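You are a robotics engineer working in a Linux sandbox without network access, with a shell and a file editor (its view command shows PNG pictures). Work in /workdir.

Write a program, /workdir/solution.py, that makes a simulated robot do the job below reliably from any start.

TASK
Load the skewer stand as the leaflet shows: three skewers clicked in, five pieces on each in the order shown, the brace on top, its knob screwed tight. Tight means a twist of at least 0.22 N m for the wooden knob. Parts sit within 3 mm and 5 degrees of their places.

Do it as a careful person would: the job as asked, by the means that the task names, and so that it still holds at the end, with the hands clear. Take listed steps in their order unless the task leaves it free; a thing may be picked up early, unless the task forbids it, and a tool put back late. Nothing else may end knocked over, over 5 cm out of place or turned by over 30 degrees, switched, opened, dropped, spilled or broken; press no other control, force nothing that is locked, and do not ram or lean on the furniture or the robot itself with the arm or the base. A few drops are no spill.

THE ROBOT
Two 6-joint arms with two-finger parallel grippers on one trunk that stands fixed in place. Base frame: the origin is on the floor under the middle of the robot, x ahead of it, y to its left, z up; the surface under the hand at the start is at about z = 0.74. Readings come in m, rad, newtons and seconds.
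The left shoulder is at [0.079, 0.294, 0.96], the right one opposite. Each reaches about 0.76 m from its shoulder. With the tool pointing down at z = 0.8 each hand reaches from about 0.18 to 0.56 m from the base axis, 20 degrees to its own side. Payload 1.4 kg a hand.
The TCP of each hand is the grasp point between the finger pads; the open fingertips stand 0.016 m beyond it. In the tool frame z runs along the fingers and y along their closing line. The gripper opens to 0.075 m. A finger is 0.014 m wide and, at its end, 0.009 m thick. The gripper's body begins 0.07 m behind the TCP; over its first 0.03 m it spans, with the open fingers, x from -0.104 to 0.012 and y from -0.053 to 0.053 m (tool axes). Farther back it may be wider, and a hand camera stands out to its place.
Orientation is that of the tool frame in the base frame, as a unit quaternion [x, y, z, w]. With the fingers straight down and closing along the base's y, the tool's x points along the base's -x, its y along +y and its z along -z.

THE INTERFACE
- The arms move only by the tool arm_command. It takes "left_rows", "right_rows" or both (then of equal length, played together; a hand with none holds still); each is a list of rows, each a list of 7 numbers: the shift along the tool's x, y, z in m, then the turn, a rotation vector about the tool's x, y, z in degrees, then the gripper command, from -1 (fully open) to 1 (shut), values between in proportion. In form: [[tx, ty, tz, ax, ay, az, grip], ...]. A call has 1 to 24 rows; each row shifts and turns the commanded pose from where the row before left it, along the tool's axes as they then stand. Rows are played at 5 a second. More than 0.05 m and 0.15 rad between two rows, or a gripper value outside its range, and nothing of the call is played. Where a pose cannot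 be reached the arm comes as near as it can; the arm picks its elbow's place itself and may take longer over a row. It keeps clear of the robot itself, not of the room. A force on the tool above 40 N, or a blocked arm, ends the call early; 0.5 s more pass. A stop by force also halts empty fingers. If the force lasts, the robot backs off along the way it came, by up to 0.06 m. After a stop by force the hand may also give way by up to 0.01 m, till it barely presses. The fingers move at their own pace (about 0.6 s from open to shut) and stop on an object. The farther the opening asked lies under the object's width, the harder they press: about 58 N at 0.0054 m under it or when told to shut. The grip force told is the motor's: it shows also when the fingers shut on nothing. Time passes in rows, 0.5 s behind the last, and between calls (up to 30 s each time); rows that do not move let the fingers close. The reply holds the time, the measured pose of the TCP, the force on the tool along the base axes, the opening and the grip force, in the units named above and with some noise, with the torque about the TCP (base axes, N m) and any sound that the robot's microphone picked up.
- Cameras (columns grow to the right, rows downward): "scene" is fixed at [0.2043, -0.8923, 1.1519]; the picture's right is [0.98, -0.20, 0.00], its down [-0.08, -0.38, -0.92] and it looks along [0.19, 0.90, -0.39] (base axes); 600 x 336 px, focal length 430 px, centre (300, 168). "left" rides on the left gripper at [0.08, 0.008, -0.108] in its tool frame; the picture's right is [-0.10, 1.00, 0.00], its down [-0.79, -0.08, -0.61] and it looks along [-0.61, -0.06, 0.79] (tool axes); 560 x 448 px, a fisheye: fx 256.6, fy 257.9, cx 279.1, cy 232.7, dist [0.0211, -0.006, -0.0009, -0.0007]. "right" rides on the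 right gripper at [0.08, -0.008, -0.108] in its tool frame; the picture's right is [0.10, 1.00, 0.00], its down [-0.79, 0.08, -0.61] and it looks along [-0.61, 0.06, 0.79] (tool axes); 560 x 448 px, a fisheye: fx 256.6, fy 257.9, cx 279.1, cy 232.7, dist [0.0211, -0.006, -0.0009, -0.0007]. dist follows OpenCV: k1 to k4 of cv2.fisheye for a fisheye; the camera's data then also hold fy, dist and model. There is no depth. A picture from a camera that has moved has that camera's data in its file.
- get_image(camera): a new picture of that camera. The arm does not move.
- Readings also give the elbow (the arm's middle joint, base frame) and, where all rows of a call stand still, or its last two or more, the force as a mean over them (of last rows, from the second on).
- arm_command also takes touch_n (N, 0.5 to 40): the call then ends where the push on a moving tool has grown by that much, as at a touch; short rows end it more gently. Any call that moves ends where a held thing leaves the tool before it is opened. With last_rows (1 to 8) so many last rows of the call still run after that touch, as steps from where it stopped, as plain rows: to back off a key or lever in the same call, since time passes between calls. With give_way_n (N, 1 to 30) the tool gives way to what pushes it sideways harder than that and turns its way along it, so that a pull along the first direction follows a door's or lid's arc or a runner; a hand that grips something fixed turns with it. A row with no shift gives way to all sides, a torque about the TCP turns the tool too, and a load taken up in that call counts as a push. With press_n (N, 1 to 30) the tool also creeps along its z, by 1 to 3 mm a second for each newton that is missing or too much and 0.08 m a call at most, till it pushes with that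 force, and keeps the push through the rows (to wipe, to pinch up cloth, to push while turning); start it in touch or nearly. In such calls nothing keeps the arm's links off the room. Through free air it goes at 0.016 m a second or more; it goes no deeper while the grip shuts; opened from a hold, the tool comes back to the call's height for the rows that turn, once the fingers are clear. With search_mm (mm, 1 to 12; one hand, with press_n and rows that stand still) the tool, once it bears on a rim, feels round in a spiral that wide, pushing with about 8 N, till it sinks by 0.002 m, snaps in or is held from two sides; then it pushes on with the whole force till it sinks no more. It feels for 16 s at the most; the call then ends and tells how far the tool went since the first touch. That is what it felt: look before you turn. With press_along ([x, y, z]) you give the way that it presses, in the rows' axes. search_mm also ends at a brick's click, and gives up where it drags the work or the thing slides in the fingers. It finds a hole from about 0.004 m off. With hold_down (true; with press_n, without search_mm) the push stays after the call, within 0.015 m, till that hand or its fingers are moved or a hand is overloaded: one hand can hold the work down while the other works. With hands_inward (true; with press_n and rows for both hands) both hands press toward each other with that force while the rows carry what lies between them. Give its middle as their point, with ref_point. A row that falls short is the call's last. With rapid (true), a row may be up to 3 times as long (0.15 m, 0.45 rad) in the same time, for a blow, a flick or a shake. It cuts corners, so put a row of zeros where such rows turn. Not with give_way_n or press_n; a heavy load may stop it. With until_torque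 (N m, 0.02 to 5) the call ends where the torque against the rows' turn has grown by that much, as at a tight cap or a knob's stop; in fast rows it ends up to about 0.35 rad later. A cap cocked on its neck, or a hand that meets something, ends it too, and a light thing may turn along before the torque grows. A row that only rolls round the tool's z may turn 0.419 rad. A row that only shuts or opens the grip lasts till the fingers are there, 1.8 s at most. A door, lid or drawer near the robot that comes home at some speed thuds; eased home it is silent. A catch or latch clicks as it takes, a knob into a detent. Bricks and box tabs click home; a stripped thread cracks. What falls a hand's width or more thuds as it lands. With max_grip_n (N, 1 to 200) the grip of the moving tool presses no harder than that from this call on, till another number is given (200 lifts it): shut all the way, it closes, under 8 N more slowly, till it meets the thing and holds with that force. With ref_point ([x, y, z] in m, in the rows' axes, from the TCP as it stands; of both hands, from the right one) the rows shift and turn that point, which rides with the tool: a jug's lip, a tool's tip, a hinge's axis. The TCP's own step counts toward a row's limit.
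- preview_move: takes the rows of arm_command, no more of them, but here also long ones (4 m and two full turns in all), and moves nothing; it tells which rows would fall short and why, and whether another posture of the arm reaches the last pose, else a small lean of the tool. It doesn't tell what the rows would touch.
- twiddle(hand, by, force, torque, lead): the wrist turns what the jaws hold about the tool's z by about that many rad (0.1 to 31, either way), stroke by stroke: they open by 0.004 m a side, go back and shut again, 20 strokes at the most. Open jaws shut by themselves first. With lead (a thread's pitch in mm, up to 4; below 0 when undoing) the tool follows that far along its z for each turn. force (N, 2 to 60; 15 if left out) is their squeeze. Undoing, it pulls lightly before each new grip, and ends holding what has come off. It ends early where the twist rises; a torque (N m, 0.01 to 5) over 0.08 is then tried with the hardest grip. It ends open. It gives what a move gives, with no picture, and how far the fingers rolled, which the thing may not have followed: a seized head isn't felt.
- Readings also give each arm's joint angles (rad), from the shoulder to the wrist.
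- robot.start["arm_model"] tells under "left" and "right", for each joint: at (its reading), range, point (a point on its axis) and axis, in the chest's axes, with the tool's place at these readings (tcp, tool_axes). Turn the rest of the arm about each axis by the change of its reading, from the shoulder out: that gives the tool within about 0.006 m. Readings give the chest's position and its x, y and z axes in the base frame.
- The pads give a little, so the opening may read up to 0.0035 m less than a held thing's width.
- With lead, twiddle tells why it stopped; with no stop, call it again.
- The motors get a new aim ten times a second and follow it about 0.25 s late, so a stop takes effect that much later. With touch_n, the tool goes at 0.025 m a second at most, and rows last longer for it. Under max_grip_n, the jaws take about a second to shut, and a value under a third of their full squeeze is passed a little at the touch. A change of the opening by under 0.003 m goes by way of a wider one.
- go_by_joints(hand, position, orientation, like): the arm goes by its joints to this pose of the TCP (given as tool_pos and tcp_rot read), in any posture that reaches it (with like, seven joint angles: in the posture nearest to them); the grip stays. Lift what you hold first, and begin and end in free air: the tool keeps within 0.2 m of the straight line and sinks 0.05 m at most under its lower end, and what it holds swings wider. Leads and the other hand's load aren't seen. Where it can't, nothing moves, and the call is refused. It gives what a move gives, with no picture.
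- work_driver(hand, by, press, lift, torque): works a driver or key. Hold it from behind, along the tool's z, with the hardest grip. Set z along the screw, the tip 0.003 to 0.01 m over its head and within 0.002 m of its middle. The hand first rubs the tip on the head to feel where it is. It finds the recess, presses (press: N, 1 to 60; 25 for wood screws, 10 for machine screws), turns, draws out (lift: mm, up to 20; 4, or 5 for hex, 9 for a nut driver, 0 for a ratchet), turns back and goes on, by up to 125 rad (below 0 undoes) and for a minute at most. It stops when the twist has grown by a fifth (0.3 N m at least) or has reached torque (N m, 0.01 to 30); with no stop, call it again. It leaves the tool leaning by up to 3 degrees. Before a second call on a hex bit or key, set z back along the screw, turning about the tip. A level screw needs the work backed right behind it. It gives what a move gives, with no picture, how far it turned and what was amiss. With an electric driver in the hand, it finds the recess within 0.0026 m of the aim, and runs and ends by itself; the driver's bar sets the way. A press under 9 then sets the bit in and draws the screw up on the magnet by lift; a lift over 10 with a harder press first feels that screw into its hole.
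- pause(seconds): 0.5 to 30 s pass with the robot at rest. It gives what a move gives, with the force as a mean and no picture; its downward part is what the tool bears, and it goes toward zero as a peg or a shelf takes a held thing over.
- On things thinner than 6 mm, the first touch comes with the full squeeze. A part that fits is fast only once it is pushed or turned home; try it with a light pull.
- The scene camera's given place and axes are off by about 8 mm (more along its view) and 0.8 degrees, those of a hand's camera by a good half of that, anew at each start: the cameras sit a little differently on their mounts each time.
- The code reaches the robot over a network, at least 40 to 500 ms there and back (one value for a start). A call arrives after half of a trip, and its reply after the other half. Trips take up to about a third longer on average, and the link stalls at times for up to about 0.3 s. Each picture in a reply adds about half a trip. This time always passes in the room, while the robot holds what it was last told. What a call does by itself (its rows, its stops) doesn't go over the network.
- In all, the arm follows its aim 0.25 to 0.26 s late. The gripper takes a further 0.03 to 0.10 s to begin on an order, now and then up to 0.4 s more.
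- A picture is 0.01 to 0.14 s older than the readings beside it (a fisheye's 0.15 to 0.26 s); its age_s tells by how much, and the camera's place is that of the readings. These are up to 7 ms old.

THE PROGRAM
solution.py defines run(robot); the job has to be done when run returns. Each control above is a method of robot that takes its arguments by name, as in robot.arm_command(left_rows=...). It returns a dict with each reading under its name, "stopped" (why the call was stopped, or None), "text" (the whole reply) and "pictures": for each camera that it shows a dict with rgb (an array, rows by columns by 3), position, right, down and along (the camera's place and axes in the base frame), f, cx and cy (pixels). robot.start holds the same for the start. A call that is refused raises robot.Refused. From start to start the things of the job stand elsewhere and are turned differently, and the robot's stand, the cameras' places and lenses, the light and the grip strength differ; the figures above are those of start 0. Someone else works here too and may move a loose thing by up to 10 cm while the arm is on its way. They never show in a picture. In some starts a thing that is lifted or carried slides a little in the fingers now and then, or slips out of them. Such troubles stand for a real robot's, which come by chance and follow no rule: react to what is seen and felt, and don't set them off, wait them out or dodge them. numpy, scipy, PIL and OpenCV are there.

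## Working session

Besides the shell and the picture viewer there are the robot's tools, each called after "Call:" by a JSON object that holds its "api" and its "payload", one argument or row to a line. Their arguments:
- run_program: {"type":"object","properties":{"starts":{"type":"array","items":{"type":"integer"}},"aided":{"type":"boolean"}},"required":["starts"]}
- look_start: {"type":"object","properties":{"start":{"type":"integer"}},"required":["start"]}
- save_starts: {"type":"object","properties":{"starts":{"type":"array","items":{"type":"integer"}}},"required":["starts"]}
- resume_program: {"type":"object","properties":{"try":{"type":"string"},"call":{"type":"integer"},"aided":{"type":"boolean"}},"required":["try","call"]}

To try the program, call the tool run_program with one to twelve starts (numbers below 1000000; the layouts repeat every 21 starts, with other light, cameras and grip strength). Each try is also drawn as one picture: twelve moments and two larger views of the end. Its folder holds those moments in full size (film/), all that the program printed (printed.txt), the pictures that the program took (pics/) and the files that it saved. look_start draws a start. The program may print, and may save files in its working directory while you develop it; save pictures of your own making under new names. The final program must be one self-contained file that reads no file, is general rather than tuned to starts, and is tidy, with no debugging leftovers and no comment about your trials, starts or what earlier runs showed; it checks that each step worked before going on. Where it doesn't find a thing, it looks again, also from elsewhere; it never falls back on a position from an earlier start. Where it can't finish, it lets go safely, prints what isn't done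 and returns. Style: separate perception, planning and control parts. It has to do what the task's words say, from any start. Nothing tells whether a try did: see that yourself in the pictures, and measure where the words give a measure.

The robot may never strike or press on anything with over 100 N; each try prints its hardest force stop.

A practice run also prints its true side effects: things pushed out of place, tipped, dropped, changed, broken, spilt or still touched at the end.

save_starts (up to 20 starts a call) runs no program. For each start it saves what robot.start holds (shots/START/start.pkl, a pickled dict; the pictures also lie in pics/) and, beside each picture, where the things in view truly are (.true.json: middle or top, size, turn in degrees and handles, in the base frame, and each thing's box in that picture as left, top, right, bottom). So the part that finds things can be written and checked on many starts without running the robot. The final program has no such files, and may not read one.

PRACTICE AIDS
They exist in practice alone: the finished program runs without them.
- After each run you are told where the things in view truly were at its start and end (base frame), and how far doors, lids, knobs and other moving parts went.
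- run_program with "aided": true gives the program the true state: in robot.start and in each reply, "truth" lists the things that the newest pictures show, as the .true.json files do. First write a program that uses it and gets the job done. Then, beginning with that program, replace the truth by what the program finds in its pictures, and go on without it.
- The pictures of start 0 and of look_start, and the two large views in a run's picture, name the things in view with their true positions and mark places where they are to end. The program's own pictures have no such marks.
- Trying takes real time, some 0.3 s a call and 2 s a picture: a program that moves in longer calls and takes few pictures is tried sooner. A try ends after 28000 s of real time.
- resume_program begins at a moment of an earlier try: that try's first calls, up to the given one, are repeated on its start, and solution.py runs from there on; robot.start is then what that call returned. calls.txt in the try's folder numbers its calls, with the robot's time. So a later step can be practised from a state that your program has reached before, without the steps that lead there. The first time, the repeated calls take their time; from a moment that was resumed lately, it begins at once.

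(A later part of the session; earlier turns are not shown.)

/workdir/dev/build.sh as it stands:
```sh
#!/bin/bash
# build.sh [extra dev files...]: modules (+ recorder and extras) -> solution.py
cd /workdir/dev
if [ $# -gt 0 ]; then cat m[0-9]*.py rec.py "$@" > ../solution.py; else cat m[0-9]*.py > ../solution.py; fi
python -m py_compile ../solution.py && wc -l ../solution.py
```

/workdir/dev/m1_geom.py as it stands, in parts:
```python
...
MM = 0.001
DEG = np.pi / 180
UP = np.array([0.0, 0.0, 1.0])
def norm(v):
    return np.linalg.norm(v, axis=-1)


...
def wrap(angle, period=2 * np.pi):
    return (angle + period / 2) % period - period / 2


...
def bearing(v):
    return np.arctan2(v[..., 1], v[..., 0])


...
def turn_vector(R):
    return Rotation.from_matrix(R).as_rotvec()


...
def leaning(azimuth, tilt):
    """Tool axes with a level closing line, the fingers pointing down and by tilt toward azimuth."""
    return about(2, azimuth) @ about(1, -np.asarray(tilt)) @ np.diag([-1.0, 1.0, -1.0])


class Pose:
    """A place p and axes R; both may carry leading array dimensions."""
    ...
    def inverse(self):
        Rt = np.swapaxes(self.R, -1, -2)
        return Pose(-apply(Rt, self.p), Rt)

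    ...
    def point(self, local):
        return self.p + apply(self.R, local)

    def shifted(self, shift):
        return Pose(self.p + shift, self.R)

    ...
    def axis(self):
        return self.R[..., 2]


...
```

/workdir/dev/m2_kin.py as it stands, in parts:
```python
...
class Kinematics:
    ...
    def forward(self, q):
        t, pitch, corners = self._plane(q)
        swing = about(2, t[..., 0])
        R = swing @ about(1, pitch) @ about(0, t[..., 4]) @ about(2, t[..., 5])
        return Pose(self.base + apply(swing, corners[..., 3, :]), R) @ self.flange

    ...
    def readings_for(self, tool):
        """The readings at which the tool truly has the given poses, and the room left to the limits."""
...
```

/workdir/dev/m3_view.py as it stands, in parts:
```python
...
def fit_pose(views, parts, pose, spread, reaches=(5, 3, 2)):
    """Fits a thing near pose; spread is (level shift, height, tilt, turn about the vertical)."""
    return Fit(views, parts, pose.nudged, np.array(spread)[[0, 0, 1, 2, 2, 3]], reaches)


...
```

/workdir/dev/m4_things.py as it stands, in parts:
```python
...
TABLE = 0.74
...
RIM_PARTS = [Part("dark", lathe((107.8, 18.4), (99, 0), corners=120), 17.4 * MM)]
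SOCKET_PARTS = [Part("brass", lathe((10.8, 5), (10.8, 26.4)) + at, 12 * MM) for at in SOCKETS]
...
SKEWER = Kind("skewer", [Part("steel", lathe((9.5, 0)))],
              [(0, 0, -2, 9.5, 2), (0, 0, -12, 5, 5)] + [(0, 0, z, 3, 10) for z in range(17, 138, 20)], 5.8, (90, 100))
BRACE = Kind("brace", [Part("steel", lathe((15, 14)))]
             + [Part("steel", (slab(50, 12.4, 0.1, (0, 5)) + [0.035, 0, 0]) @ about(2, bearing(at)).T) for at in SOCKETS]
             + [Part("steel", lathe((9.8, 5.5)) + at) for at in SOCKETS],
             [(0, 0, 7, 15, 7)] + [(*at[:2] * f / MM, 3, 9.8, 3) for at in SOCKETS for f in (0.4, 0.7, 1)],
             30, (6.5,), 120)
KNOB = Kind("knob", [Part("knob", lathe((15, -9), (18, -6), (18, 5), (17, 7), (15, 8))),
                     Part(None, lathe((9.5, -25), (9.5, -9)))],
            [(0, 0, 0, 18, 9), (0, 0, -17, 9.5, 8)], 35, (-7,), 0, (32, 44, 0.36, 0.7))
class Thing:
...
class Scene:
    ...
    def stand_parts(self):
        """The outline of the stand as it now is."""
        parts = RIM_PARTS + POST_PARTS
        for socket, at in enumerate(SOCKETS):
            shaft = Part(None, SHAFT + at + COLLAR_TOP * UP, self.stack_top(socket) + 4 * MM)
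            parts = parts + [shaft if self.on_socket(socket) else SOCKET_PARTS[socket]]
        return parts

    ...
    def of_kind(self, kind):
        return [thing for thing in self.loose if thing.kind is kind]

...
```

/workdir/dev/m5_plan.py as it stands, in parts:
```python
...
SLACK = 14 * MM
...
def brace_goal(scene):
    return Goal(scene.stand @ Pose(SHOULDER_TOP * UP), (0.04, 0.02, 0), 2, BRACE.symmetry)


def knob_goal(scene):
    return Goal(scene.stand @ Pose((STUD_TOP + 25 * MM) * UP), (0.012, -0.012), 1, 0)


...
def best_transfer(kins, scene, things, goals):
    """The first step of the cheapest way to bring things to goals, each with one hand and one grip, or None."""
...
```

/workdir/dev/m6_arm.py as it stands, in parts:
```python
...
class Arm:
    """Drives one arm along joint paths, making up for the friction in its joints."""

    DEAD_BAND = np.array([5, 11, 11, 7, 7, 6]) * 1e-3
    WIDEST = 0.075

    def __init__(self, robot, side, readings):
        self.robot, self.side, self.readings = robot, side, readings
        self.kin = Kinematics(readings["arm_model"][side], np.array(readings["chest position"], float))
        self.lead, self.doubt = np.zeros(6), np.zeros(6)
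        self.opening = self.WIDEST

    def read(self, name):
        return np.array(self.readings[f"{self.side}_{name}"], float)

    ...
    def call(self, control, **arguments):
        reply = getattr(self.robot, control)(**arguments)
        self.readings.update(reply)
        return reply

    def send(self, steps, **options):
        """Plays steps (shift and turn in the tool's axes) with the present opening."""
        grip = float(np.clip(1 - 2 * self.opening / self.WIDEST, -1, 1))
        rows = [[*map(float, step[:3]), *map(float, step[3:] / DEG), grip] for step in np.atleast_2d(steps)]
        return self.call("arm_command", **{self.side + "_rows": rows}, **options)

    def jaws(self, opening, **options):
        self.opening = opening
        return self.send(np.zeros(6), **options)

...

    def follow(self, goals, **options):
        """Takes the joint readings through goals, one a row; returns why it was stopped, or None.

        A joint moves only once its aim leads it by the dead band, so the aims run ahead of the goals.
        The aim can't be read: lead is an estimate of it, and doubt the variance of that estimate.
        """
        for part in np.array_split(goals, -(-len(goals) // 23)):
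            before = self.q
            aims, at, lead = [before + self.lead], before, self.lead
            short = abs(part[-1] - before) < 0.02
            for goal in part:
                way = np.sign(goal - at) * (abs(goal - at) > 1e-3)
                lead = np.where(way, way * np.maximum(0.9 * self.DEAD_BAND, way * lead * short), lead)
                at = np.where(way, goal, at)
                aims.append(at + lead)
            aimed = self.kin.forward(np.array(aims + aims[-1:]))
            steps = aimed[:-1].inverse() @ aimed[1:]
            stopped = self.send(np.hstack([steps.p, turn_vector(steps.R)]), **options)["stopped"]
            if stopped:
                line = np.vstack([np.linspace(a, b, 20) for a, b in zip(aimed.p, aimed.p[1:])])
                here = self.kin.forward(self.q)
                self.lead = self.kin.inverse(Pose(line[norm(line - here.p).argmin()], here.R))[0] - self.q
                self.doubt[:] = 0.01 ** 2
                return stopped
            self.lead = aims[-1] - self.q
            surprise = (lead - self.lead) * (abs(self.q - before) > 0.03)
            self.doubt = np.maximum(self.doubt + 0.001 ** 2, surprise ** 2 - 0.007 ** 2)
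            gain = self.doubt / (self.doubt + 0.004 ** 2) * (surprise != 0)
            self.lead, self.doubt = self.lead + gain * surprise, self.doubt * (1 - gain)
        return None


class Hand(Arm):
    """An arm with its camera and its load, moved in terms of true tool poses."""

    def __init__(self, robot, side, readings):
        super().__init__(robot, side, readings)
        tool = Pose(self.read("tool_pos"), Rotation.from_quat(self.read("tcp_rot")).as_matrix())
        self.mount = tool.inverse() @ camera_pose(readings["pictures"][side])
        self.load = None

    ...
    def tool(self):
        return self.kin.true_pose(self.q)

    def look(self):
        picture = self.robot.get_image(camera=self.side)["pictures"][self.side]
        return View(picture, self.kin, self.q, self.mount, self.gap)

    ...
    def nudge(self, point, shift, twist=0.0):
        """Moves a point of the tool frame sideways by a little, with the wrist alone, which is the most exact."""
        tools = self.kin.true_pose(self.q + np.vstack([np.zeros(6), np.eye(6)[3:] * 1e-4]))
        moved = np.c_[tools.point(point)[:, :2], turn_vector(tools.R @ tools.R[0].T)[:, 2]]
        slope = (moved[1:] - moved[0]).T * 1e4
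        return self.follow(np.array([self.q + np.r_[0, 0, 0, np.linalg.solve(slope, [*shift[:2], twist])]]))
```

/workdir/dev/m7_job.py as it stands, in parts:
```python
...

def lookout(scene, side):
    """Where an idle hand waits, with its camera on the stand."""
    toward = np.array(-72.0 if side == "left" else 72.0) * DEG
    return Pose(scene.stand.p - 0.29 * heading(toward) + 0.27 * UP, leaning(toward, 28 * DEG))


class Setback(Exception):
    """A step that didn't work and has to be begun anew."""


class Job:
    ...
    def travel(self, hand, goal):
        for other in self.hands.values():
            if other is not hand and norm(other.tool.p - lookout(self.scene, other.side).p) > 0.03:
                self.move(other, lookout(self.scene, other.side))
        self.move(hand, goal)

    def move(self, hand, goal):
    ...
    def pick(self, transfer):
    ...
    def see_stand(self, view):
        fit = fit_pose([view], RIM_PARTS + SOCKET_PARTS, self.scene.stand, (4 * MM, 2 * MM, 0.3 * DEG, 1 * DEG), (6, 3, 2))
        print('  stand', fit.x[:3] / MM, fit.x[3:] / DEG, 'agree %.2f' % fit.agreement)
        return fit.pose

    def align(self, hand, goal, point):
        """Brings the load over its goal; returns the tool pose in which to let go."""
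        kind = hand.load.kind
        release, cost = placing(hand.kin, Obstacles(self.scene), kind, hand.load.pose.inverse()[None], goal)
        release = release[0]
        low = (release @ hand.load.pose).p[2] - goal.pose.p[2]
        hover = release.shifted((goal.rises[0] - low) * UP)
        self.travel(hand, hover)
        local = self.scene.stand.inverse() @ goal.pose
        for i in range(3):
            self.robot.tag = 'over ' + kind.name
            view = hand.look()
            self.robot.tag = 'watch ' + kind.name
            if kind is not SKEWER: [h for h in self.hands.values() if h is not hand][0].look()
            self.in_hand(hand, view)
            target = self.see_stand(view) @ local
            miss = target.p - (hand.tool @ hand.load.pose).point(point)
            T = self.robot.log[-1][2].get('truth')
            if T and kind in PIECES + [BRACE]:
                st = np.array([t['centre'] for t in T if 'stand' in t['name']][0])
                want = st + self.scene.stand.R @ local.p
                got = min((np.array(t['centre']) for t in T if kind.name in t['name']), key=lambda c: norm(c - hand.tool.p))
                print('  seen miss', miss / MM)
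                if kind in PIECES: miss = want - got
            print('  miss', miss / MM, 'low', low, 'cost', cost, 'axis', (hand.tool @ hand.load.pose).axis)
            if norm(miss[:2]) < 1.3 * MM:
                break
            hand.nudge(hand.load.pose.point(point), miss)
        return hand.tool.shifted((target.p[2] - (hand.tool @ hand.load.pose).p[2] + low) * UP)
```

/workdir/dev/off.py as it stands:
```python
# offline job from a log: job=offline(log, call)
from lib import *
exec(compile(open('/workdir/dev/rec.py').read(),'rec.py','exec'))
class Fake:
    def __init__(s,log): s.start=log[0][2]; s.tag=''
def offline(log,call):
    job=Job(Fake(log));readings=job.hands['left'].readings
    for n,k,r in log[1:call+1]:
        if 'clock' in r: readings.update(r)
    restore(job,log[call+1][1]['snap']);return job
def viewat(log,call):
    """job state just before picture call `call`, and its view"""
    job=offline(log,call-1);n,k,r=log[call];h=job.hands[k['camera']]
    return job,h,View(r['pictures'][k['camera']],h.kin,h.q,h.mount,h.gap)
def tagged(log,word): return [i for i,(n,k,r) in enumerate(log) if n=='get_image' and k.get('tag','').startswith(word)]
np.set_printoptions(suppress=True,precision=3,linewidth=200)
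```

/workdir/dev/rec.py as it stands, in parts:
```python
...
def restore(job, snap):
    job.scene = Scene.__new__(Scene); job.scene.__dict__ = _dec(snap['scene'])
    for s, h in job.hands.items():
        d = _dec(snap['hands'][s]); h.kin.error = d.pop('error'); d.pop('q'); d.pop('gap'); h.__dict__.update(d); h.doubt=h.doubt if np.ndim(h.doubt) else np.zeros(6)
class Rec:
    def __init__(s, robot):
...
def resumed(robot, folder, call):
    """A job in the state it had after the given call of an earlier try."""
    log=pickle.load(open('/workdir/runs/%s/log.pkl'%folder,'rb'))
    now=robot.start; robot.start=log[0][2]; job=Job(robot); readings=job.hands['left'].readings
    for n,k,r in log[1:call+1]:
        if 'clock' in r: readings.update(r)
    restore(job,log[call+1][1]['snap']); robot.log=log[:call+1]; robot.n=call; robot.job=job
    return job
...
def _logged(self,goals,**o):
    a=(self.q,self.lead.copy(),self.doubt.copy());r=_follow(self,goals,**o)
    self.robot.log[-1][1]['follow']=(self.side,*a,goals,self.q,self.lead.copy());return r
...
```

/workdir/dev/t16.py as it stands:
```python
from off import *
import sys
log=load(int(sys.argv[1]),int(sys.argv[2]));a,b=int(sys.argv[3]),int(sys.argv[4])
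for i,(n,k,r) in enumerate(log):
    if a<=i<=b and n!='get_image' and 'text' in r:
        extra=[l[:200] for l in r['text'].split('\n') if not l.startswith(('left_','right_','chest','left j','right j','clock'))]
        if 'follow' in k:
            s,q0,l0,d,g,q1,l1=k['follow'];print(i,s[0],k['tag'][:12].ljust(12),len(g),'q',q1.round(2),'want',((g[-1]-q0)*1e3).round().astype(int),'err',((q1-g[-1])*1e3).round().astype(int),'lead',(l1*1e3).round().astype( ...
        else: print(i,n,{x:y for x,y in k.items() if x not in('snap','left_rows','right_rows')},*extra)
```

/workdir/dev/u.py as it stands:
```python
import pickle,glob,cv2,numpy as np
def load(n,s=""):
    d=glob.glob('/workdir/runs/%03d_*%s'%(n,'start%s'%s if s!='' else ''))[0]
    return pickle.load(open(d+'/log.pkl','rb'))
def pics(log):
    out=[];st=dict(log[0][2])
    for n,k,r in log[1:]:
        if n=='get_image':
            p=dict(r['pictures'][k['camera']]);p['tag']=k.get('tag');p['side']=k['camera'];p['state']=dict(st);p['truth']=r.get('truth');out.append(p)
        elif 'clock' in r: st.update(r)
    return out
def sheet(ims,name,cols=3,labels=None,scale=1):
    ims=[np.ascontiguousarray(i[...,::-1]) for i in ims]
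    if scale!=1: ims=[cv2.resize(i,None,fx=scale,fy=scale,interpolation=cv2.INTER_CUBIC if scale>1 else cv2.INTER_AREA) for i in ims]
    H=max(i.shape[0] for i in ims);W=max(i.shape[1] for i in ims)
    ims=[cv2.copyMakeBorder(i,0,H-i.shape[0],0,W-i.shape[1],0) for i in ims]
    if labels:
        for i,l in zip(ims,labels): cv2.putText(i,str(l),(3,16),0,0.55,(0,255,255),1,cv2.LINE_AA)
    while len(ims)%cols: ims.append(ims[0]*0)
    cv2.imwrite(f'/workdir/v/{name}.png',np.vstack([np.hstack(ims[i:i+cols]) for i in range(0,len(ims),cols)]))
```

View /workdir/v/a.png

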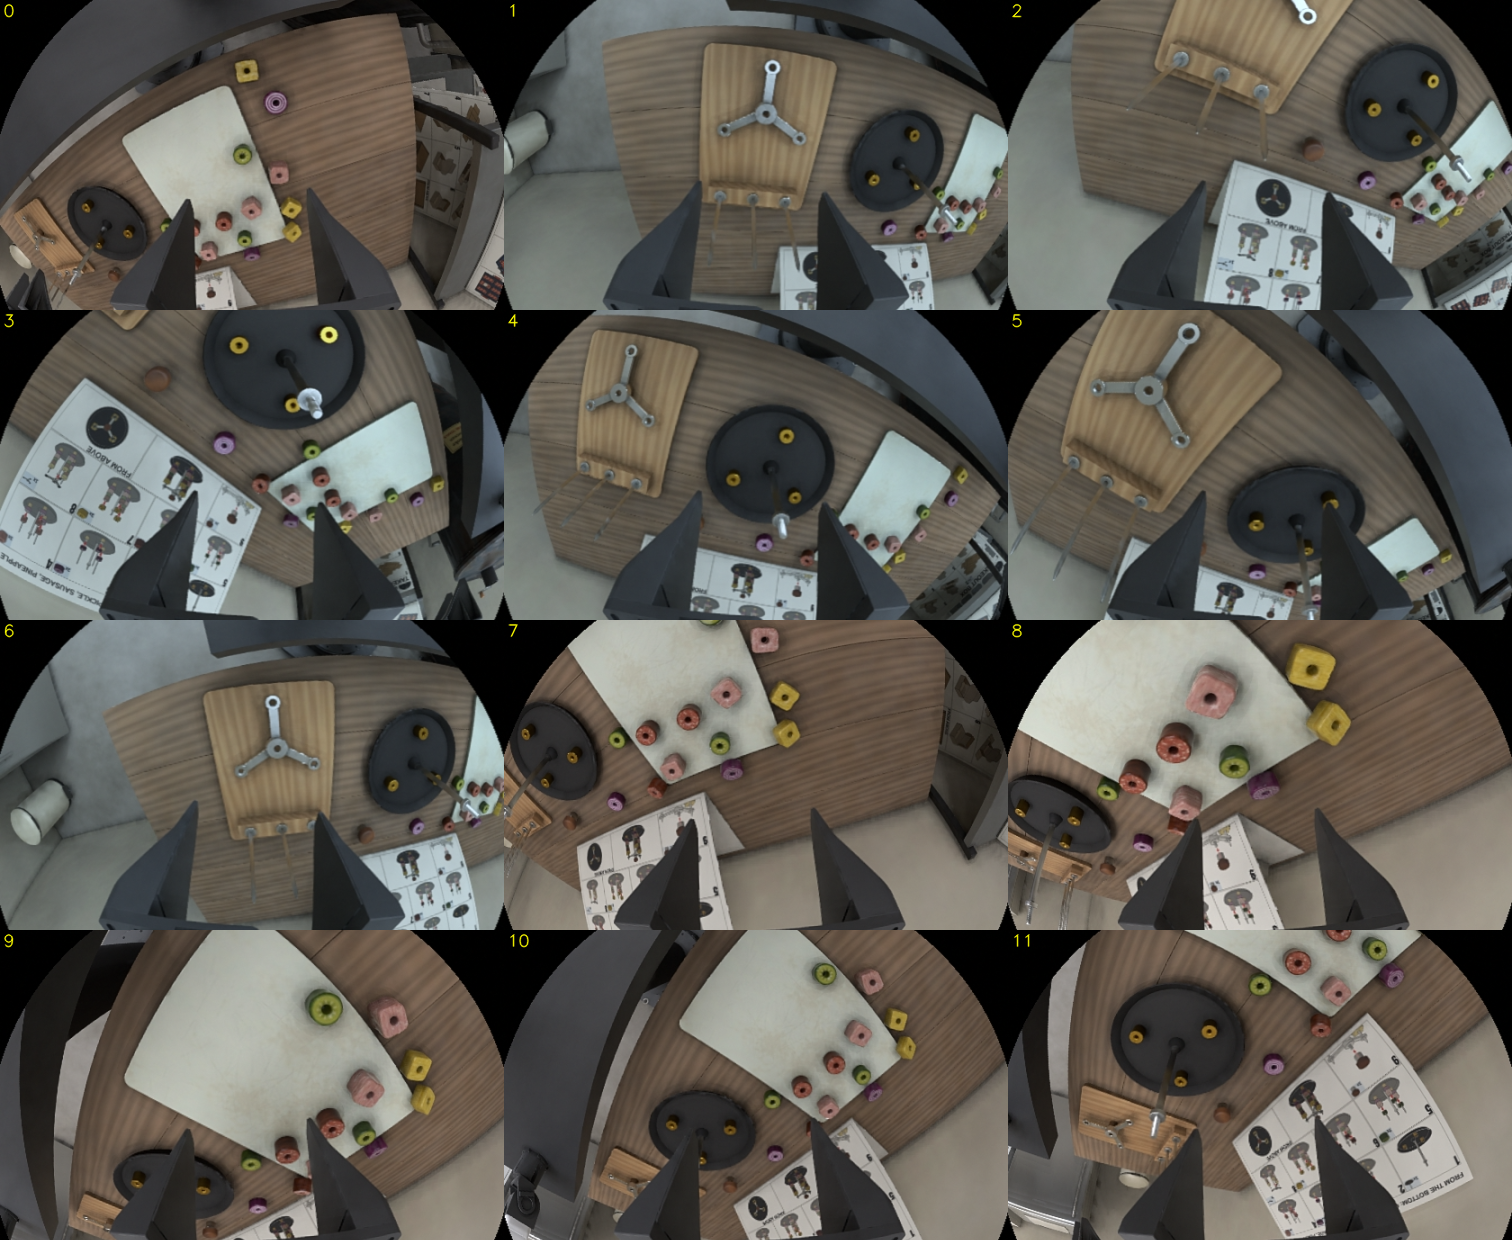

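```bash
cd /workdir/dev; python - <<'E'
from off import *
log=load(12,0);print(tagged(log,'done'))
job=offline(log,tagged(log,'done')[2]);print([(t.kind.name,t.pose.p.round(3).tolist(),t.pose.axis.round(2).tolist()) for t in job.scene.loose if t.kind in (BRACE,KNOB)], job.scene.stand.p)
print(log[30][2]['text'])
E
python t16.py 12 0 25 75 | cut -c1-230
```

```text
[43, 61, 79, 101, 121, 139, 157, 178, 201, 220, 238, 260, 278, 301, 324]
[('brace', [0.294, -0.376, 0.765], [0.01, -0.01, 1.0]), ('knob', [0.498, -0.215, 0.765], [0.0, -0.0, 1.0])] [ 0.359 -0.115  0.74 ]
clock: 70.6
left_tool_pos: [0.2756, 0.1519, 1.0133]
left_tcp_rot: [0.538, 0.801, -0.16, 0.207]
left_contact_force: [-1.2, 0.8, -1.0]
left_mean force: [-0.87, 0.36, -0.55]
left_moment: [-0.05, -0.05, 0.03]
left_finger_gap: 0.0748
left_grip_force: 0.0
left_joint angles: [0.469, -0.269, 0.0, 1.95, 1.066, 1.206, -0.641]
left_elbow: [0.0137, 0.3229, 1.2142]
right_tool_pos: [0.4453, -0.3365, 0.8817]
right_tcp_rot: [0.015, 0.995, -0.016, 0.097]
right_contact_force: [-1.0, -0.1, 0.7]
right_mean force: [-0.67, -0.12, 0.53]
right_moment: [-0.01, -0.02, -0.02]
right_finger_gap: 0.0044
right_grip_force: 58.6
right_joint angles: [-0.08, 0.475, 0.0, 1.611, 0.86, 1.59, -0.052]
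right_elbow: [0.1998, -0.3123, 1.1971]
right joints allow a turn about the tool's z of: [2.094, -2.094]
chest position: [-0.0, 0.0, 0.9602]
chest axes: [[1.0, 0.0, 0.0], [0.0, 1.0, 0.0], [0.0, 0.0, 1.0]]
25 l              14 q [ 0.47 -0.27  1.95  1.07  1.21 -0.64] want [-250 -817  872  -62 -343 -581] err [-1  7 -3  4 -1  3] lead [ 5  4 -8  3  7  3] [-0.2, 0.4, -1.1]
26 r              6 q [-0.08  0.41  1.51  1.02  1.59 -0.05] want [ 400  367 -237 -324   18  175] err [ 5 -8  3 -6  5 -1] lead [  1  14 -12  -2   4   6] [-1.0, -0.2, -0.6]
28 r hover skewer 5 q [-0.08  0.47  1.61  0.86  1.59 -0.05] want [  -6   70  104 -164   -6   -4] err [ 3 -7 -1  3  4  4] lead [ -7  15  11  -9 -10  -9] [0.3, -0.1, 0.2]
30 arm_command {'max_grip_n': 200, 'tag': 'at skewer'}
31 r at skewer    4 q [-0.08  0.45  1.52  0.97  1.59 -0.06] want [  0 -25 -86 110   0   0] err [-2  2  0  2  0 -4] lead [ -5 -12 -10   5 -10  -5] [0.0, 0.2, -1.1]
33 r lifted skewe 8 q [0.38 0.36 1.67 0.93 1.61 0.07] want [ 452 -106  144  -40   22  125] err [ 5 14  3 -5 -1  3] lead [  1 -11   8  -2   7   3] [1.1, 0.0, -0.4]
35 r watch skewer 1 q [0.38 0.35 1.67 0.92 1.62 0.07] want [ 0  0  0 -4  8 -1] err [ 0 -6  2 -1  4  1] lead [ 1 -5  6 -5  3 -7] [1.8, 0.8, -0.7]
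37 r watch skewer 1 q [0.38 0.35 1.68 0.92 1.62 0.07] want [ 0  0  0  3 -3  0] err [ 0 -1  2 -3 -2  0] lead [ 1 -4  4 10 -4 -7] [1.9, 0.4, -0.2]
39 r down         5 q [0.37 0.38 1.77 0.79 1.62 0.07] want [   0   48  117 -164    0    0] err [ -1 -19 -23  36  -2  -2] lead [ 2 29 11 -7 -2 -5] [1.8, -1.4, 8.5] heard: snap
41 arm_command {'tag': 'down'}
42 r down         4 q [0.38 0.31 1.72 0.89 1.62 0.07] want [  3 -69 -70 138   0   3] err [  0 -16  -5 -14   0   0] lead [ 4 -9 -8  8 -2  5] [0.2, -0.9, -1.2]
44 r done skewer  14 q [-0.36  0.48  1.4   1.06  1.58 -0.06] want [-736  181 -324  170  -31 -138] err [  3 -12   4   5   0   2] lead [-6 12  7 -9 -7  4] [-0.5, -0.4, -0.2]
46 r hover skewer 5 q [-0.36  0.54  1.51  0.9   1.58 -0.07] want [  -9   65  111 -174   -1   -1] err [ 0 -2 -4  6  1 -2] lead [ -5  11  13 -10  -7  -4] [0.7, 0.4, -0.6]
48 arm_command {'max_grip_n': 200, 'tag': 'at skewer'}
49 r at skewer    4 q [-0.37  0.53  1.42  1.    1.58 -0.07] want [  0 -21 -89 109   0   0] err [-3 12 -2  1 -3  0] lead [ -2 -22  -8   6  -4  -4] [-0.8, 0.0, -0.9]
51 r lifted skewe 15 q [0.62 0.55 1.38 1.03 1.61 0.06] want [992  18 -47  19  26 126] err [-1  2  3  5  0  1] lead [  5 -12   8 -11  -7   5] [1.5, 0.3, 0.5]
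53 r watch skewer 1 q [0.62 0.55 1.38 1.02 1.6  0.06] want [  0   0   0 -13  -2   0] err [ 0  0  2  4 -2 -2] lead [  5 -12   6 -15  -5   7] [0.4, -0.3, -1.0]
55 r watch skewer 1 q [0.62 0.55 1.38 1.01 1.6  0.06] want [ 0  0  0 -5  2  0] err [ 0  0  0 -2  0  0] lead [  5 -12   6 -14   7   7] [0.8, 0.3, -1.0]
57 r down         5 q [0.62 0.57 1.48 0.88 1.6  0.06] want [   0   36  130 -165    0    0] err [  0 -16 -23  36   0   2] lead [ 5 26 11 -7  7  5] [2.0, 1.3, 9.1] heard: snap
59 arm_command {'tag': 'down'}
60 r down         4 q [0.62 0.52 1.44 0.98 1.61 0.06] want [  1 -60 -67 126   0   1] err [ -1 -15   6 -10   0  -1] lead [  6  -9 -13   9   7   7] [1.2, 1.2, 0.0]
62 r done skewer  15 q [-0.23  0.43  1.48  1.03  1.61  0.06] want [-849  -78   37   60    2    7] err [-6 -4  3 -3 -1 -3] lead [-1 12  8 -5  7  8] [0.1, -0.5, 1.4]
64 r hover skewer 5 q [-0.24  0.5   1.58  0.87  1.61  0.05] want [  -2   64  106 -166    0   -6] err [-4  0 -1  2  0 -5] lead [ 0 10 10 -8  7  0] [0.2, -0.3, 1.2]
66 arm_command {'max_grip_n': 200, 'tag': 'at skewer'}
67 r at skewer    4 q [-0.24  0.48  1.5   0.97  1.6   0.05] want [  0 -25 -85 109   0   0] err [-1 13 -2  1 -2  0] lead [  1 -23  -9   6   9   0] [-0.3, 0.1, -0.9]
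69 r lifted skewe 15 q [ 0.67  0.13  1.94  0.89  1.52 -0.41] want [ 908 -349  441  -89  -78 -463] err [-3 -3  2  7 -7  2] lead [  6  12   9 -11  -3  -6] [0.9, -0.1, 0.5]
71 r watch skewer 1 q [ 0.67  0.14  1.95  0.88  1.52 -0.41] want [  0   0   0 -12  -6   1] err [ 4  3  2  2  6 -1] lead [  2   9   7 -13 -12  -6] [0.0, -0.1, 0.5]
73 r watch skewer 1 q [ 0.67  0.14  1.95  0.88  1.51 -0.41] want [ 0  0  0 -3 -3  1] err [ 0  0  0 -1 -4 -1] lead [  2   9   7 -12  -8  -6] [0.1, 0.0, 0.4]
75 r down         5 q [ 0.67  0.18  2.04  0.74  1.51 -0.42] want [   0   65  129 -192    0    0] err [  0 -16 -35  51   3  -8] lead [  2  11  10  -7 -11   2] [0.9, 0.7, 12.2] heard: snap
```

```bash
cd /workdir/dev; python - <<'E'
s=open('m6_arm.py').read()
a=s.index('    def follow(');b=s.index('class Hand(')
s=s[:a]+'''    def follow(self, goals, **options):
        """Takes the joint readings through goals, one a row; returns why it was stopped, or None.

        A joint moves only once its aim leads it by the dead band, so the aims run ahead of the goals.
        """
        for part in np.array_split(goals, -(-len(goals) // 23)):
            at, aims, run = self.q, [self.aim], np.zeros(6)
            lead, short = self.aim - at, abs(part[-1] - at) < 0.02
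            for goal in part:
                step = (goal - at) * (abs(goal - at) > 1e-3)
                way = np.sign(step)
                lead = np.where(way, way * np.maximum(0.9 * self.DEAD_BAND, way * lead * short), lead)
                at, run = at + step, step + run * (way * run >= 0)
                aims.append(at + lead)
            aimed = self.kin.forward(np.array(aims + aims[-1:]))
            steps = aimed[:-1].inverse() @ aimed[1:]
            stopped = self.send(np.hstack([steps.p, turn_vector(steps.R)]), **options)["stopped"]
            if stopped:
                line = np.vstack([np.linspace(a, b, 20) for a, b in zip(aimed.p, aimed.p[1:])])
                here = self.kin.forward(self.q)
                self.lose_aim(Pose(line[norm(line - here.p).argmin()], here.R))
                return stopped
            self.aim = aims[-1]
            if not options:
                self.correct_aim(lead, abs(run) > 0.03)
        return None

    def lose_aim(self, guess):
        """After a call that moved the aim by itself: guess is the likeliest aim, as a pose of the readings."""
        self.aim, self.doubt = self.kin.inverse(guess)[0], np.full(6, 0.01 ** 2)

    def correct_aim(self, lead, moved):
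        """In free air, a joint that has moved trails its aim by the dead band, and none by much more."""
        surprise = (self.q + lead - self.aim) * moved
        self.doubt = np.maximum(self.doubt + 0.001 ** 2, surprise ** 2 - 0.007 ** 2)
        gain = self.doubt / (self.doubt + 0.004 ** 2) * moved
        limit = 1.3 * self.DEAD_BAND + 0.006
        self.aim, self.doubt = np.clip(self.aim + gain * surprise, self.q - limit, self.q + limit), self.doubt * (1 - gain)


'''+s[b:]
s=s.replace('''        self.lead, self.doubt = np.zeros(6), np.zeros(6)
''','''        self.aim, self.doubt = self.q, np.full(6, 0.005 ** 2)
''').replace('''    """Drives one arm along joint paths, making up for the friction in its joints."""
''','''    """Drives one arm along joint paths, making up for the friction in its joints.

    The joints' commanded angles can't be read: aim is an estimate of them, and doubt its variance.
    """
''')
open('m6_arm.py','w').write(s)
s=open('rec.py').read()
s=s.replace("h.__dict__.update(d); h.doubt=h.doubt if np.ndim(h.doubt) else np.zeros(6)","h.__dict__.update(d)\n        if 'lead' in d: h.aim=h.q+h.__dict__.pop('lead')")
s=s.replace("self.lead.copy()","self.aim-self.q")
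open('rec.py','w').write(s)
s=open('m7_job.py').read()
a=s.index('def lookout');b=s.index('class Setback')
s=s[:a]+'''PARKS = {"left": Pose([0.28, 0.36, 0.99], leaning(0.0, 0.0)), "right": Pose([0.27, -0.42, 0.99], leaning(-15 * DEG, 0.0))}


'''+s[b:]
s=s.replace("lookout(self.scene, other.side)","PARKS[other.side]")
s=s.replace("""            self.robot.tag = 'watch ' + kind.name
            if kind is not SKEWER: [h for h in self.hands.values() if h is not hand][0].look()
""","")
s=s.replace("fit_pose([view], RIM_PARTS + SOCKET_PARTS, self.scene.stand, (4 * MM, 2 * MM, 0.3 * DEG, 1 * DEG), (6, 3, 2))","fit_pose([view], self.scene.stand_parts(), self.scene.stand, (4 * MM, 3 * MM, 0.5 * DEG, 1 * DEG), (6, 3, 2, 2))")
s=s.replace("hand.nudge(hand.load.pose.point(point), miss)","""twist = wrap(bearing(target.R[:, 0]) - bearing((hand.tool @ hand.load.pose).R[:, 0]), goal.symmetry) if goal.symmetry else 0.0
            print('  twist', twist / DEG)
            hand.nudge(hand.load.pose.point(point), miss, twist)""")
s=s.replace("if norm(miss[:2]) < 1.3 * MM:","if norm(miss[:2]) < 1.0 * MM and (i or kind is not BRACE):")
open('m7_job.py','w').write(s)
E
cat > e7.py <<'E'
def say(hand,r):
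    print('   ', [l[:300] for l in r['text'].split('\n') if not l.startswith(('left_','right_','chest','left j','right j'))], 'z %.1f'%((hand.tool.p[2]-TABLE)/MM),'F',hand.read('contact_force'),'M',hand.read('moment'),'gap %.1f'%(hand.gap/MM),'call',hand.robot.n)
def main(robot):
    job=resumed(robot,'012_start0',79);S=job.scene
    g=brace_goal(S)
    tr=best_transfer(job.kins,S,S.of_kind(BRACE),{0:g});print(tr.cost,tr.side,tr.grasp.axis)
    hand=job.pick(tr)
    rel=job.align(hand,g,np.zeros(3));top=hand.tool
    print('release z',(rel.p[2]-TABLE)/MM)
    robot.tag='down'
    r=hand.line(rel.shifted(-0.008*UP),touch_n=8);say(hand,hand.readings);hand.look()
    if hand.tool.p[2]>rel.p[2]+0.005:
        r=hand.send(np.zeros((3,6)),press_n=10,search_mm=5,press_along=list(hand.tool.R.T@-UP));say(hand,r);hand.look()
        hand.lose_aim(hand.kin.forward(hand.q).shifted(-0.01*UP))
    r=hand.jaws(BRACE.width+SLACK);say(hand,r);hand.load=None
    S.fitted.append(Thing(BRACE,S.stand.inverse()@g.pose))
    hand.line(top);robot.tag='done brace';hand.look()
    print('brace done',robot.n)
    g=knob_goal(S)
    global TILTS
    TILTS=(0,)
    tr=best_transfer(job.kins,S,S.of_kind(KNOB),{0:g})
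    if tr is None:
        TILTS=(0,10,18,25);tr=best_transfer(job.kins,S,S.of_kind(KNOB),{0:g})
    print(tr.cost,tr.side,tr.grasp.axis)
    hand=job.pick(tr)
    rel=job.align(hand,g,np.array([0,0,-0.025]));top=hand.tool
    print('release z',(rel.p[2]-TABLE)/MM,'over',robot.n)
    robot.tag='down'
    r=hand.line(rel,touch_n=6);say(hand,hand.readings);hand.look()
    r=hand.send(np.zeros((3,6)),press_n=6,search_mm=4,press_along=list(hand.tool.R.T@-UP));say(hand,r);hand.look()
    for i in range(2):
        r=hand.call('twiddle',hand=hand.side,by=20,force=20,torque=0.3,lead=1.25);say(hand,r);hand.look()
E
./build.sh e7.py
```

```text
1446 ../solution.py
```

Call:
{"api": "resume_program", "payload": {
  "try": "012_start0",
  "call": 79,
  "aided": true
}}

```text
start 0: the program ran to its end; ended at 263 s after 36 calls; force stops 0; side effects: none; picture: runs/013_start0/film.png
truly, at the start (base frame, m): skewer stand middle [0.365, -0.12, 0.831], turned -90.0 degrees; three-armed brace middle [0.282, -0.38, 0.773], turned -94.0 degrees; red onion piece middle [0.273, 0.31, 0.749], turned -139.0 degrees; red onion piece middle [0.554, 0.164, 0.754], turned 95.0 degrees; red onion piece middle [0.523, -0.075, 0.749], turned 141.0 degrees; pork cube middle [0.387, 0.277, 0.753], turned -17.0 degrees; pork cube middle [0.504, 0.086, 0.763], turned -90.0 degrees; pork cube middle [0.433, 0.21, 0.763], turned -72.0 degrees; pickle chunk middle [0.332, 0.233, 0.759], turned 105.0 degrees; pickle chunk middle [0.421, 0.028, 0.749], turned 18.0 degrees; pickle chunk middle [0.501, 0.169, 0.759], turned -7.0 degrees; smoked sausage chunk middle [0.532, 0.03, 0.756], turned -173.0 degrees; smoked sausage chunk middle [0.436, 0.083, 0.761], turned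 81.0 degrees; smoked sausage chunk middle [0.444, 0.149, 0.761], turned -100.0 degrees; pineapple chunk middle [0.213, 0.287, 0.75], turned 79.0 degrees; pineapple chunk middle [0.469, 0.277, 0.75], turned -141.0 degrees
truly, at the end (base frame, m): skewer stand middle [0.365, -0.12, 0.831], turned -90.0 degrees; three-armed brace middle [0.349, -0.12, 0.902], turned -90.0 degrees; red onion piece middle [0.273, 0.31, 0.749], turned -139.0 degrees; red onion piece middle [0.554, 0.164, 0.754], turned 95.0 degrees; red onion piece middle [0.523, -0.075, 0.749], turned 141.0 degrees; pork cube middle [0.387, 0.277, 0.753], turned -17.0 degrees; pork cube middle [0.504, 0.086, 0.763], turned -90.0 degrees; pork cube middle [0.433, 0.21, 0.763], turned -72.0 degrees; pickle chunk middle [0.332, 0.233, 0.759], turned 105.0 degrees; pickle chunk middle [0.421, 0.028, 0.749], turned 18.0 degrees; pickle chunk middle [0.501, 0.169, 0.759], turned -7.0 degrees; smoked sausage chunk middle [0.532, 0.03, 0.756], turned -173.0 degrees; smoked sausage chunk middle [0.436, 0.083, 0.761], turned 81.0 degrees; smoked sausage chunk middle [0.444, 0.149, 0.761], turned -100.0 degrees; pineapple chunk middle [0.213, 0.287, 0.75], turned 79.0 degrees; pineapple chunk middle [0.469, 0.277, 0.75], turned -141.0 degrees
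0.056333829661243735 right [ 0.17 -0.   -0.99]
hover brace right x [ 1.7  -1.52  0.42] [-0.52 -0.37 -0.37] agree 0.87
None err [-0.12  0.33 -0.73]
gap 0.029 58.2 None
None force [-0.1 -0.6 -1.4]
  in hand [-1.28  1.43 -0.16] [ 2.68  1.49 -0.98] agree 0.54
  stand [ 0.24 -0.38  0.85] [-0.23  0.04  0.07] agree 0.69
  seen miss [  0.31  -0.78 -38.72]
  miss [  0.31  -0.78 -38.72] low 0.0 cost [0.01] axis [0.02 0.05 1.  ]
  twist -0.6802782798264104
  in hand [-1.28  1.44 -0.15] [ 2.69  1.41 -0.92] agree 0.55
  stand [ 0.83 -0.49  0.94] [-0.23 -0.03 -0.08] agree 0.65
  seen miss [  0.01   0.14 -38.83]
  miss [  0.01   0.14 -38.83] low 0.0 cost [0.01] axis [0.02 0.06 1.  ]
release z 178.97988039107437
    ['clock: 168.0', "stopped in row 6 (right hand): the force on the tool changed by as much as was asked; the commanded pose now lies on the row's line, as far along as the tool got"] z 177.7 F [-0.2  0.1 -0.9] M [-0.01  0.02 -0.01] gap 29.0 call 92
    ['clock: 169.8'] z 177.7 F [0.1 0.5 0.8] M [ 0.   -0.03  0.02] gap 44.0 call 94
brace done 96
0.18608908982222316 right [-0.  0. -1.]
hover knob right x [ 3.88  1.59 -0.54] [-0.05  0.06  0.37] agree 0.57
None err [-0.8  -0.03  0.32]
gap 0.0325 58.3 None
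None force [ 0.3 -0.9 -0.4]
  in hand [ 0.2   1.02 -0.63] [ 1.56  0.14 -0.3 ] agree 0.52
  stand [-0.79  1.29  1.49] [0.14 0.12 0.52] agree 0.54
  miss [-1.56  1.38 11.77] low -0.01200000000000001 cost [0.15] axis [0.01 0.01 1.  ]
  twist 0.0
  in hand [ 0.02  0.89 -0.42] [ 0.91  0.08 -0.03] agree 0.52
  stand [-1.4   2.47  1.54] [0.34 0.25 0.46] agree 0.57
  miss [ 0.68  0.39 12.12] low -0.01200000000000001 cost [0.15] axis [0.01 0.   1.  ]
release z 205.27657177003388 over 107
    ['clock: 193.6', "stopped in row 3 (right hand): the force on the tool changed by as much as was asked; the commanded pose now lies on the row's line, as far along as the tool got"] z 215.0 F [0.5 0.1 0.1] M [0.   0.02 0.  ] gap 32.4 call 108
    ['clock: 211.8', 'the right tool went since the first touch: [0.0001, -0.0002, -0.0004]'] z 213.5 F [-0.2  0.8  6.9] M [-0.04 -0.01 -0.02] gap 32.4 call 110
    ['clock: 259.8', 'heard: thud', 'fingers rolled: 0.0', 'strokes: 0', 'stopped: the grip shut on nothing'] z 205.0 F [ 1.   0.4 -0.9] M [0.   0.02 0.01] gap 0.7 call 112
    ['clock: 262.7', 'fingers rolled: 0.0', 'strokes: 0', 'stopped: the jaws are shut, and hold nothing'] z 205.0 F [1.  0.3 0.2] M [ 0.    0.01 -0.04] gap 0.7 call 114
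```

```bash
cd /workdir/dev; python - <<'E'
from u import *
P=pics(load(13,0));print(len(P));P=P[-16:]
sheet([p['rgb'][:345,80:480] for p in P],'a',4,[p['tag'] for p in P],1)
E
```

```text
52
```

View /workdir/v/a.png

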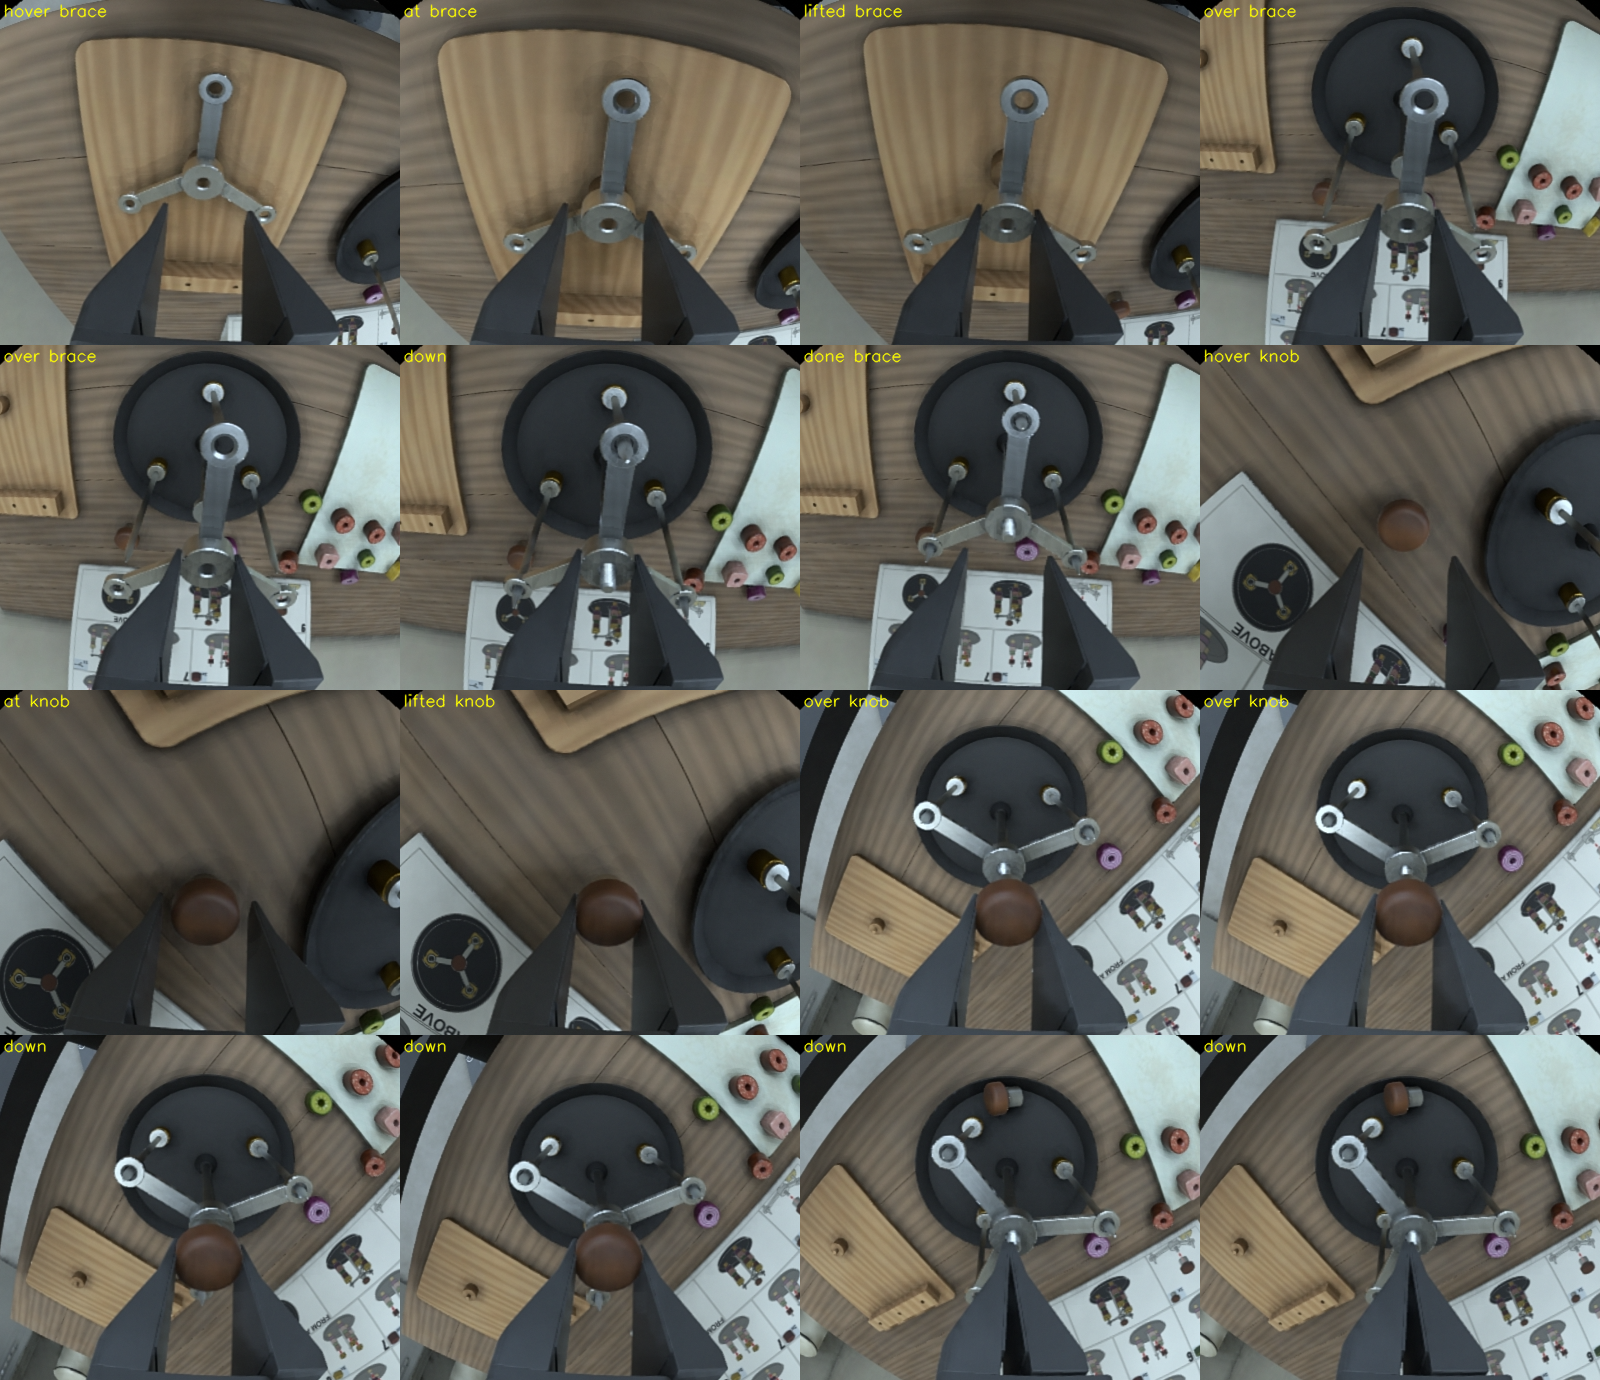

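View /workdir/runs/013_start0/film.png

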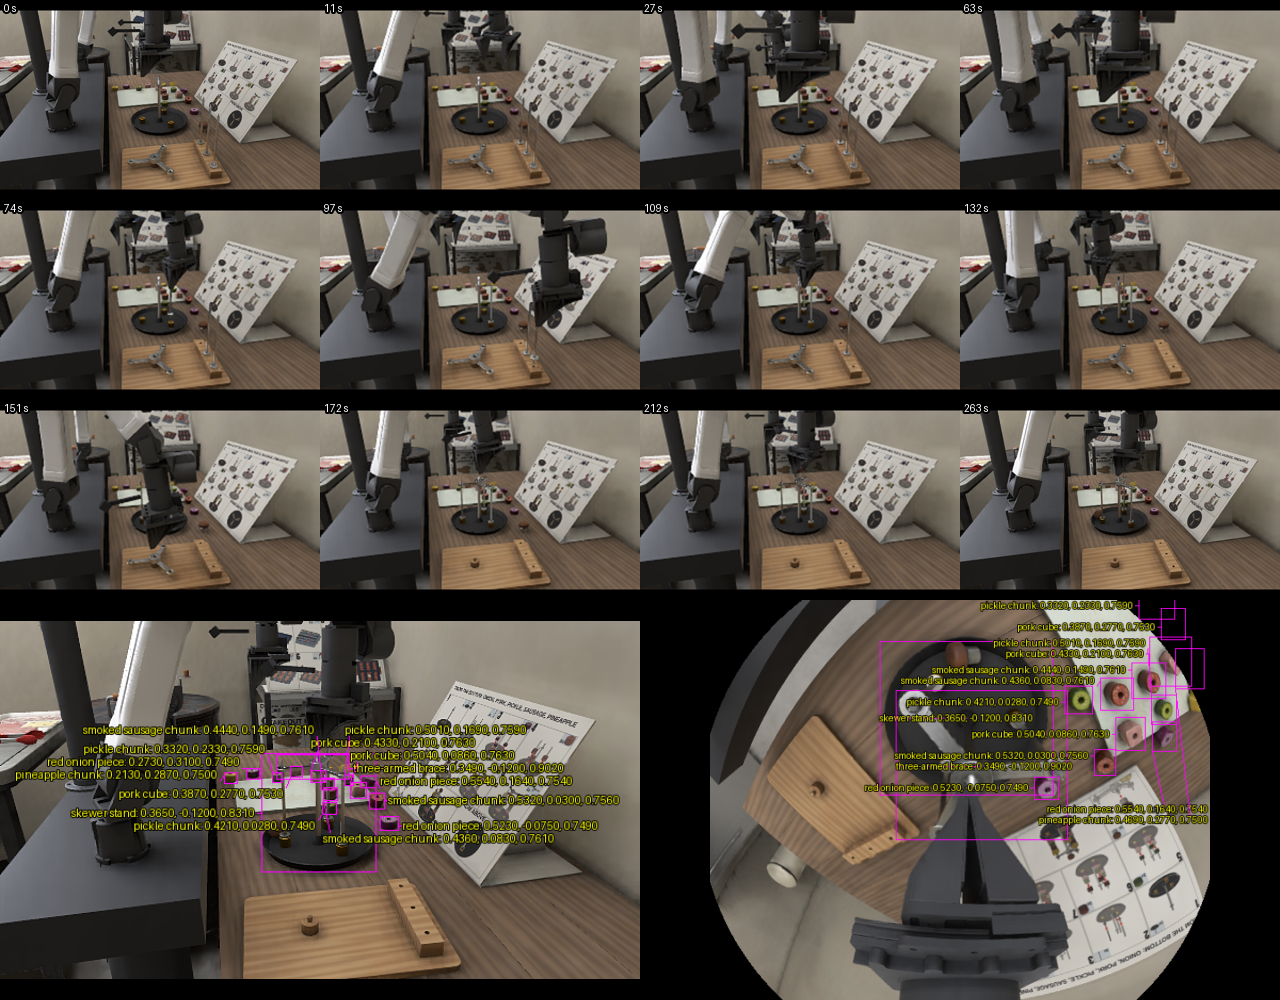

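```bash
cd /workdir/dev; cat > e7.py <<'E'
def say(hand,r):
    print('   ', [l[:300] for l in r['text'].split('\n') if not l.startswith(('left_','right_','chest','left j'))], 'p',((hand.tool.p-TABLE*UP)/MM).round(1),'F',hand.read('contact_force'),'M',hand.read('moment'),'gap %.1f'%(hand.gap/MM),'call',hand.robot.n)
def main(robot):
    job=resumed(robot,'013_start0',107);S=job.scene;L,hand=job.hands['left'],job.hands['right']
    obs=Pose(S.stand.p+[-0.02,0.13,0.19],leaning(-80*DEG,50*DEG));print(L.kin.readings_for(obs))
    job.move(L,obs.shifted([0,0.1,0.03]));L.line(obs)
    robot.tag='over';L.look()
    hand.line(hand.tool.shifted(-0.024*UP),touch_n=6);say(hand,hand.readings);robot.tag='touch';L.look()
    r=hand.send(np.zeros((3,6)),press_n=4);say(hand,r);robot.tag='pressed';L.look()
    r=hand.send(np.tile([0,0,0,0,0,-0.1],(10,1)),press_n=4);say(hand,r);robot.tag='back';L.look()
    for i in range(3):
        r=hand.send(np.tile([0,0,0,0,0,0.1],(10,1)),press_n=4);say(hand,r);robot.tag='forth';L.look()
    r=hand.send(np.tile([0,0,-0.002,0,0,0],(3,1)));say(hand,r);robot.tag='eased';L.look()
    r=hand.jaws(0.044);say(hand,r);robot.tag='open';L.look();hand.look()
E
./build.sh e7.py
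```

```text
1427 ../solution.py
```

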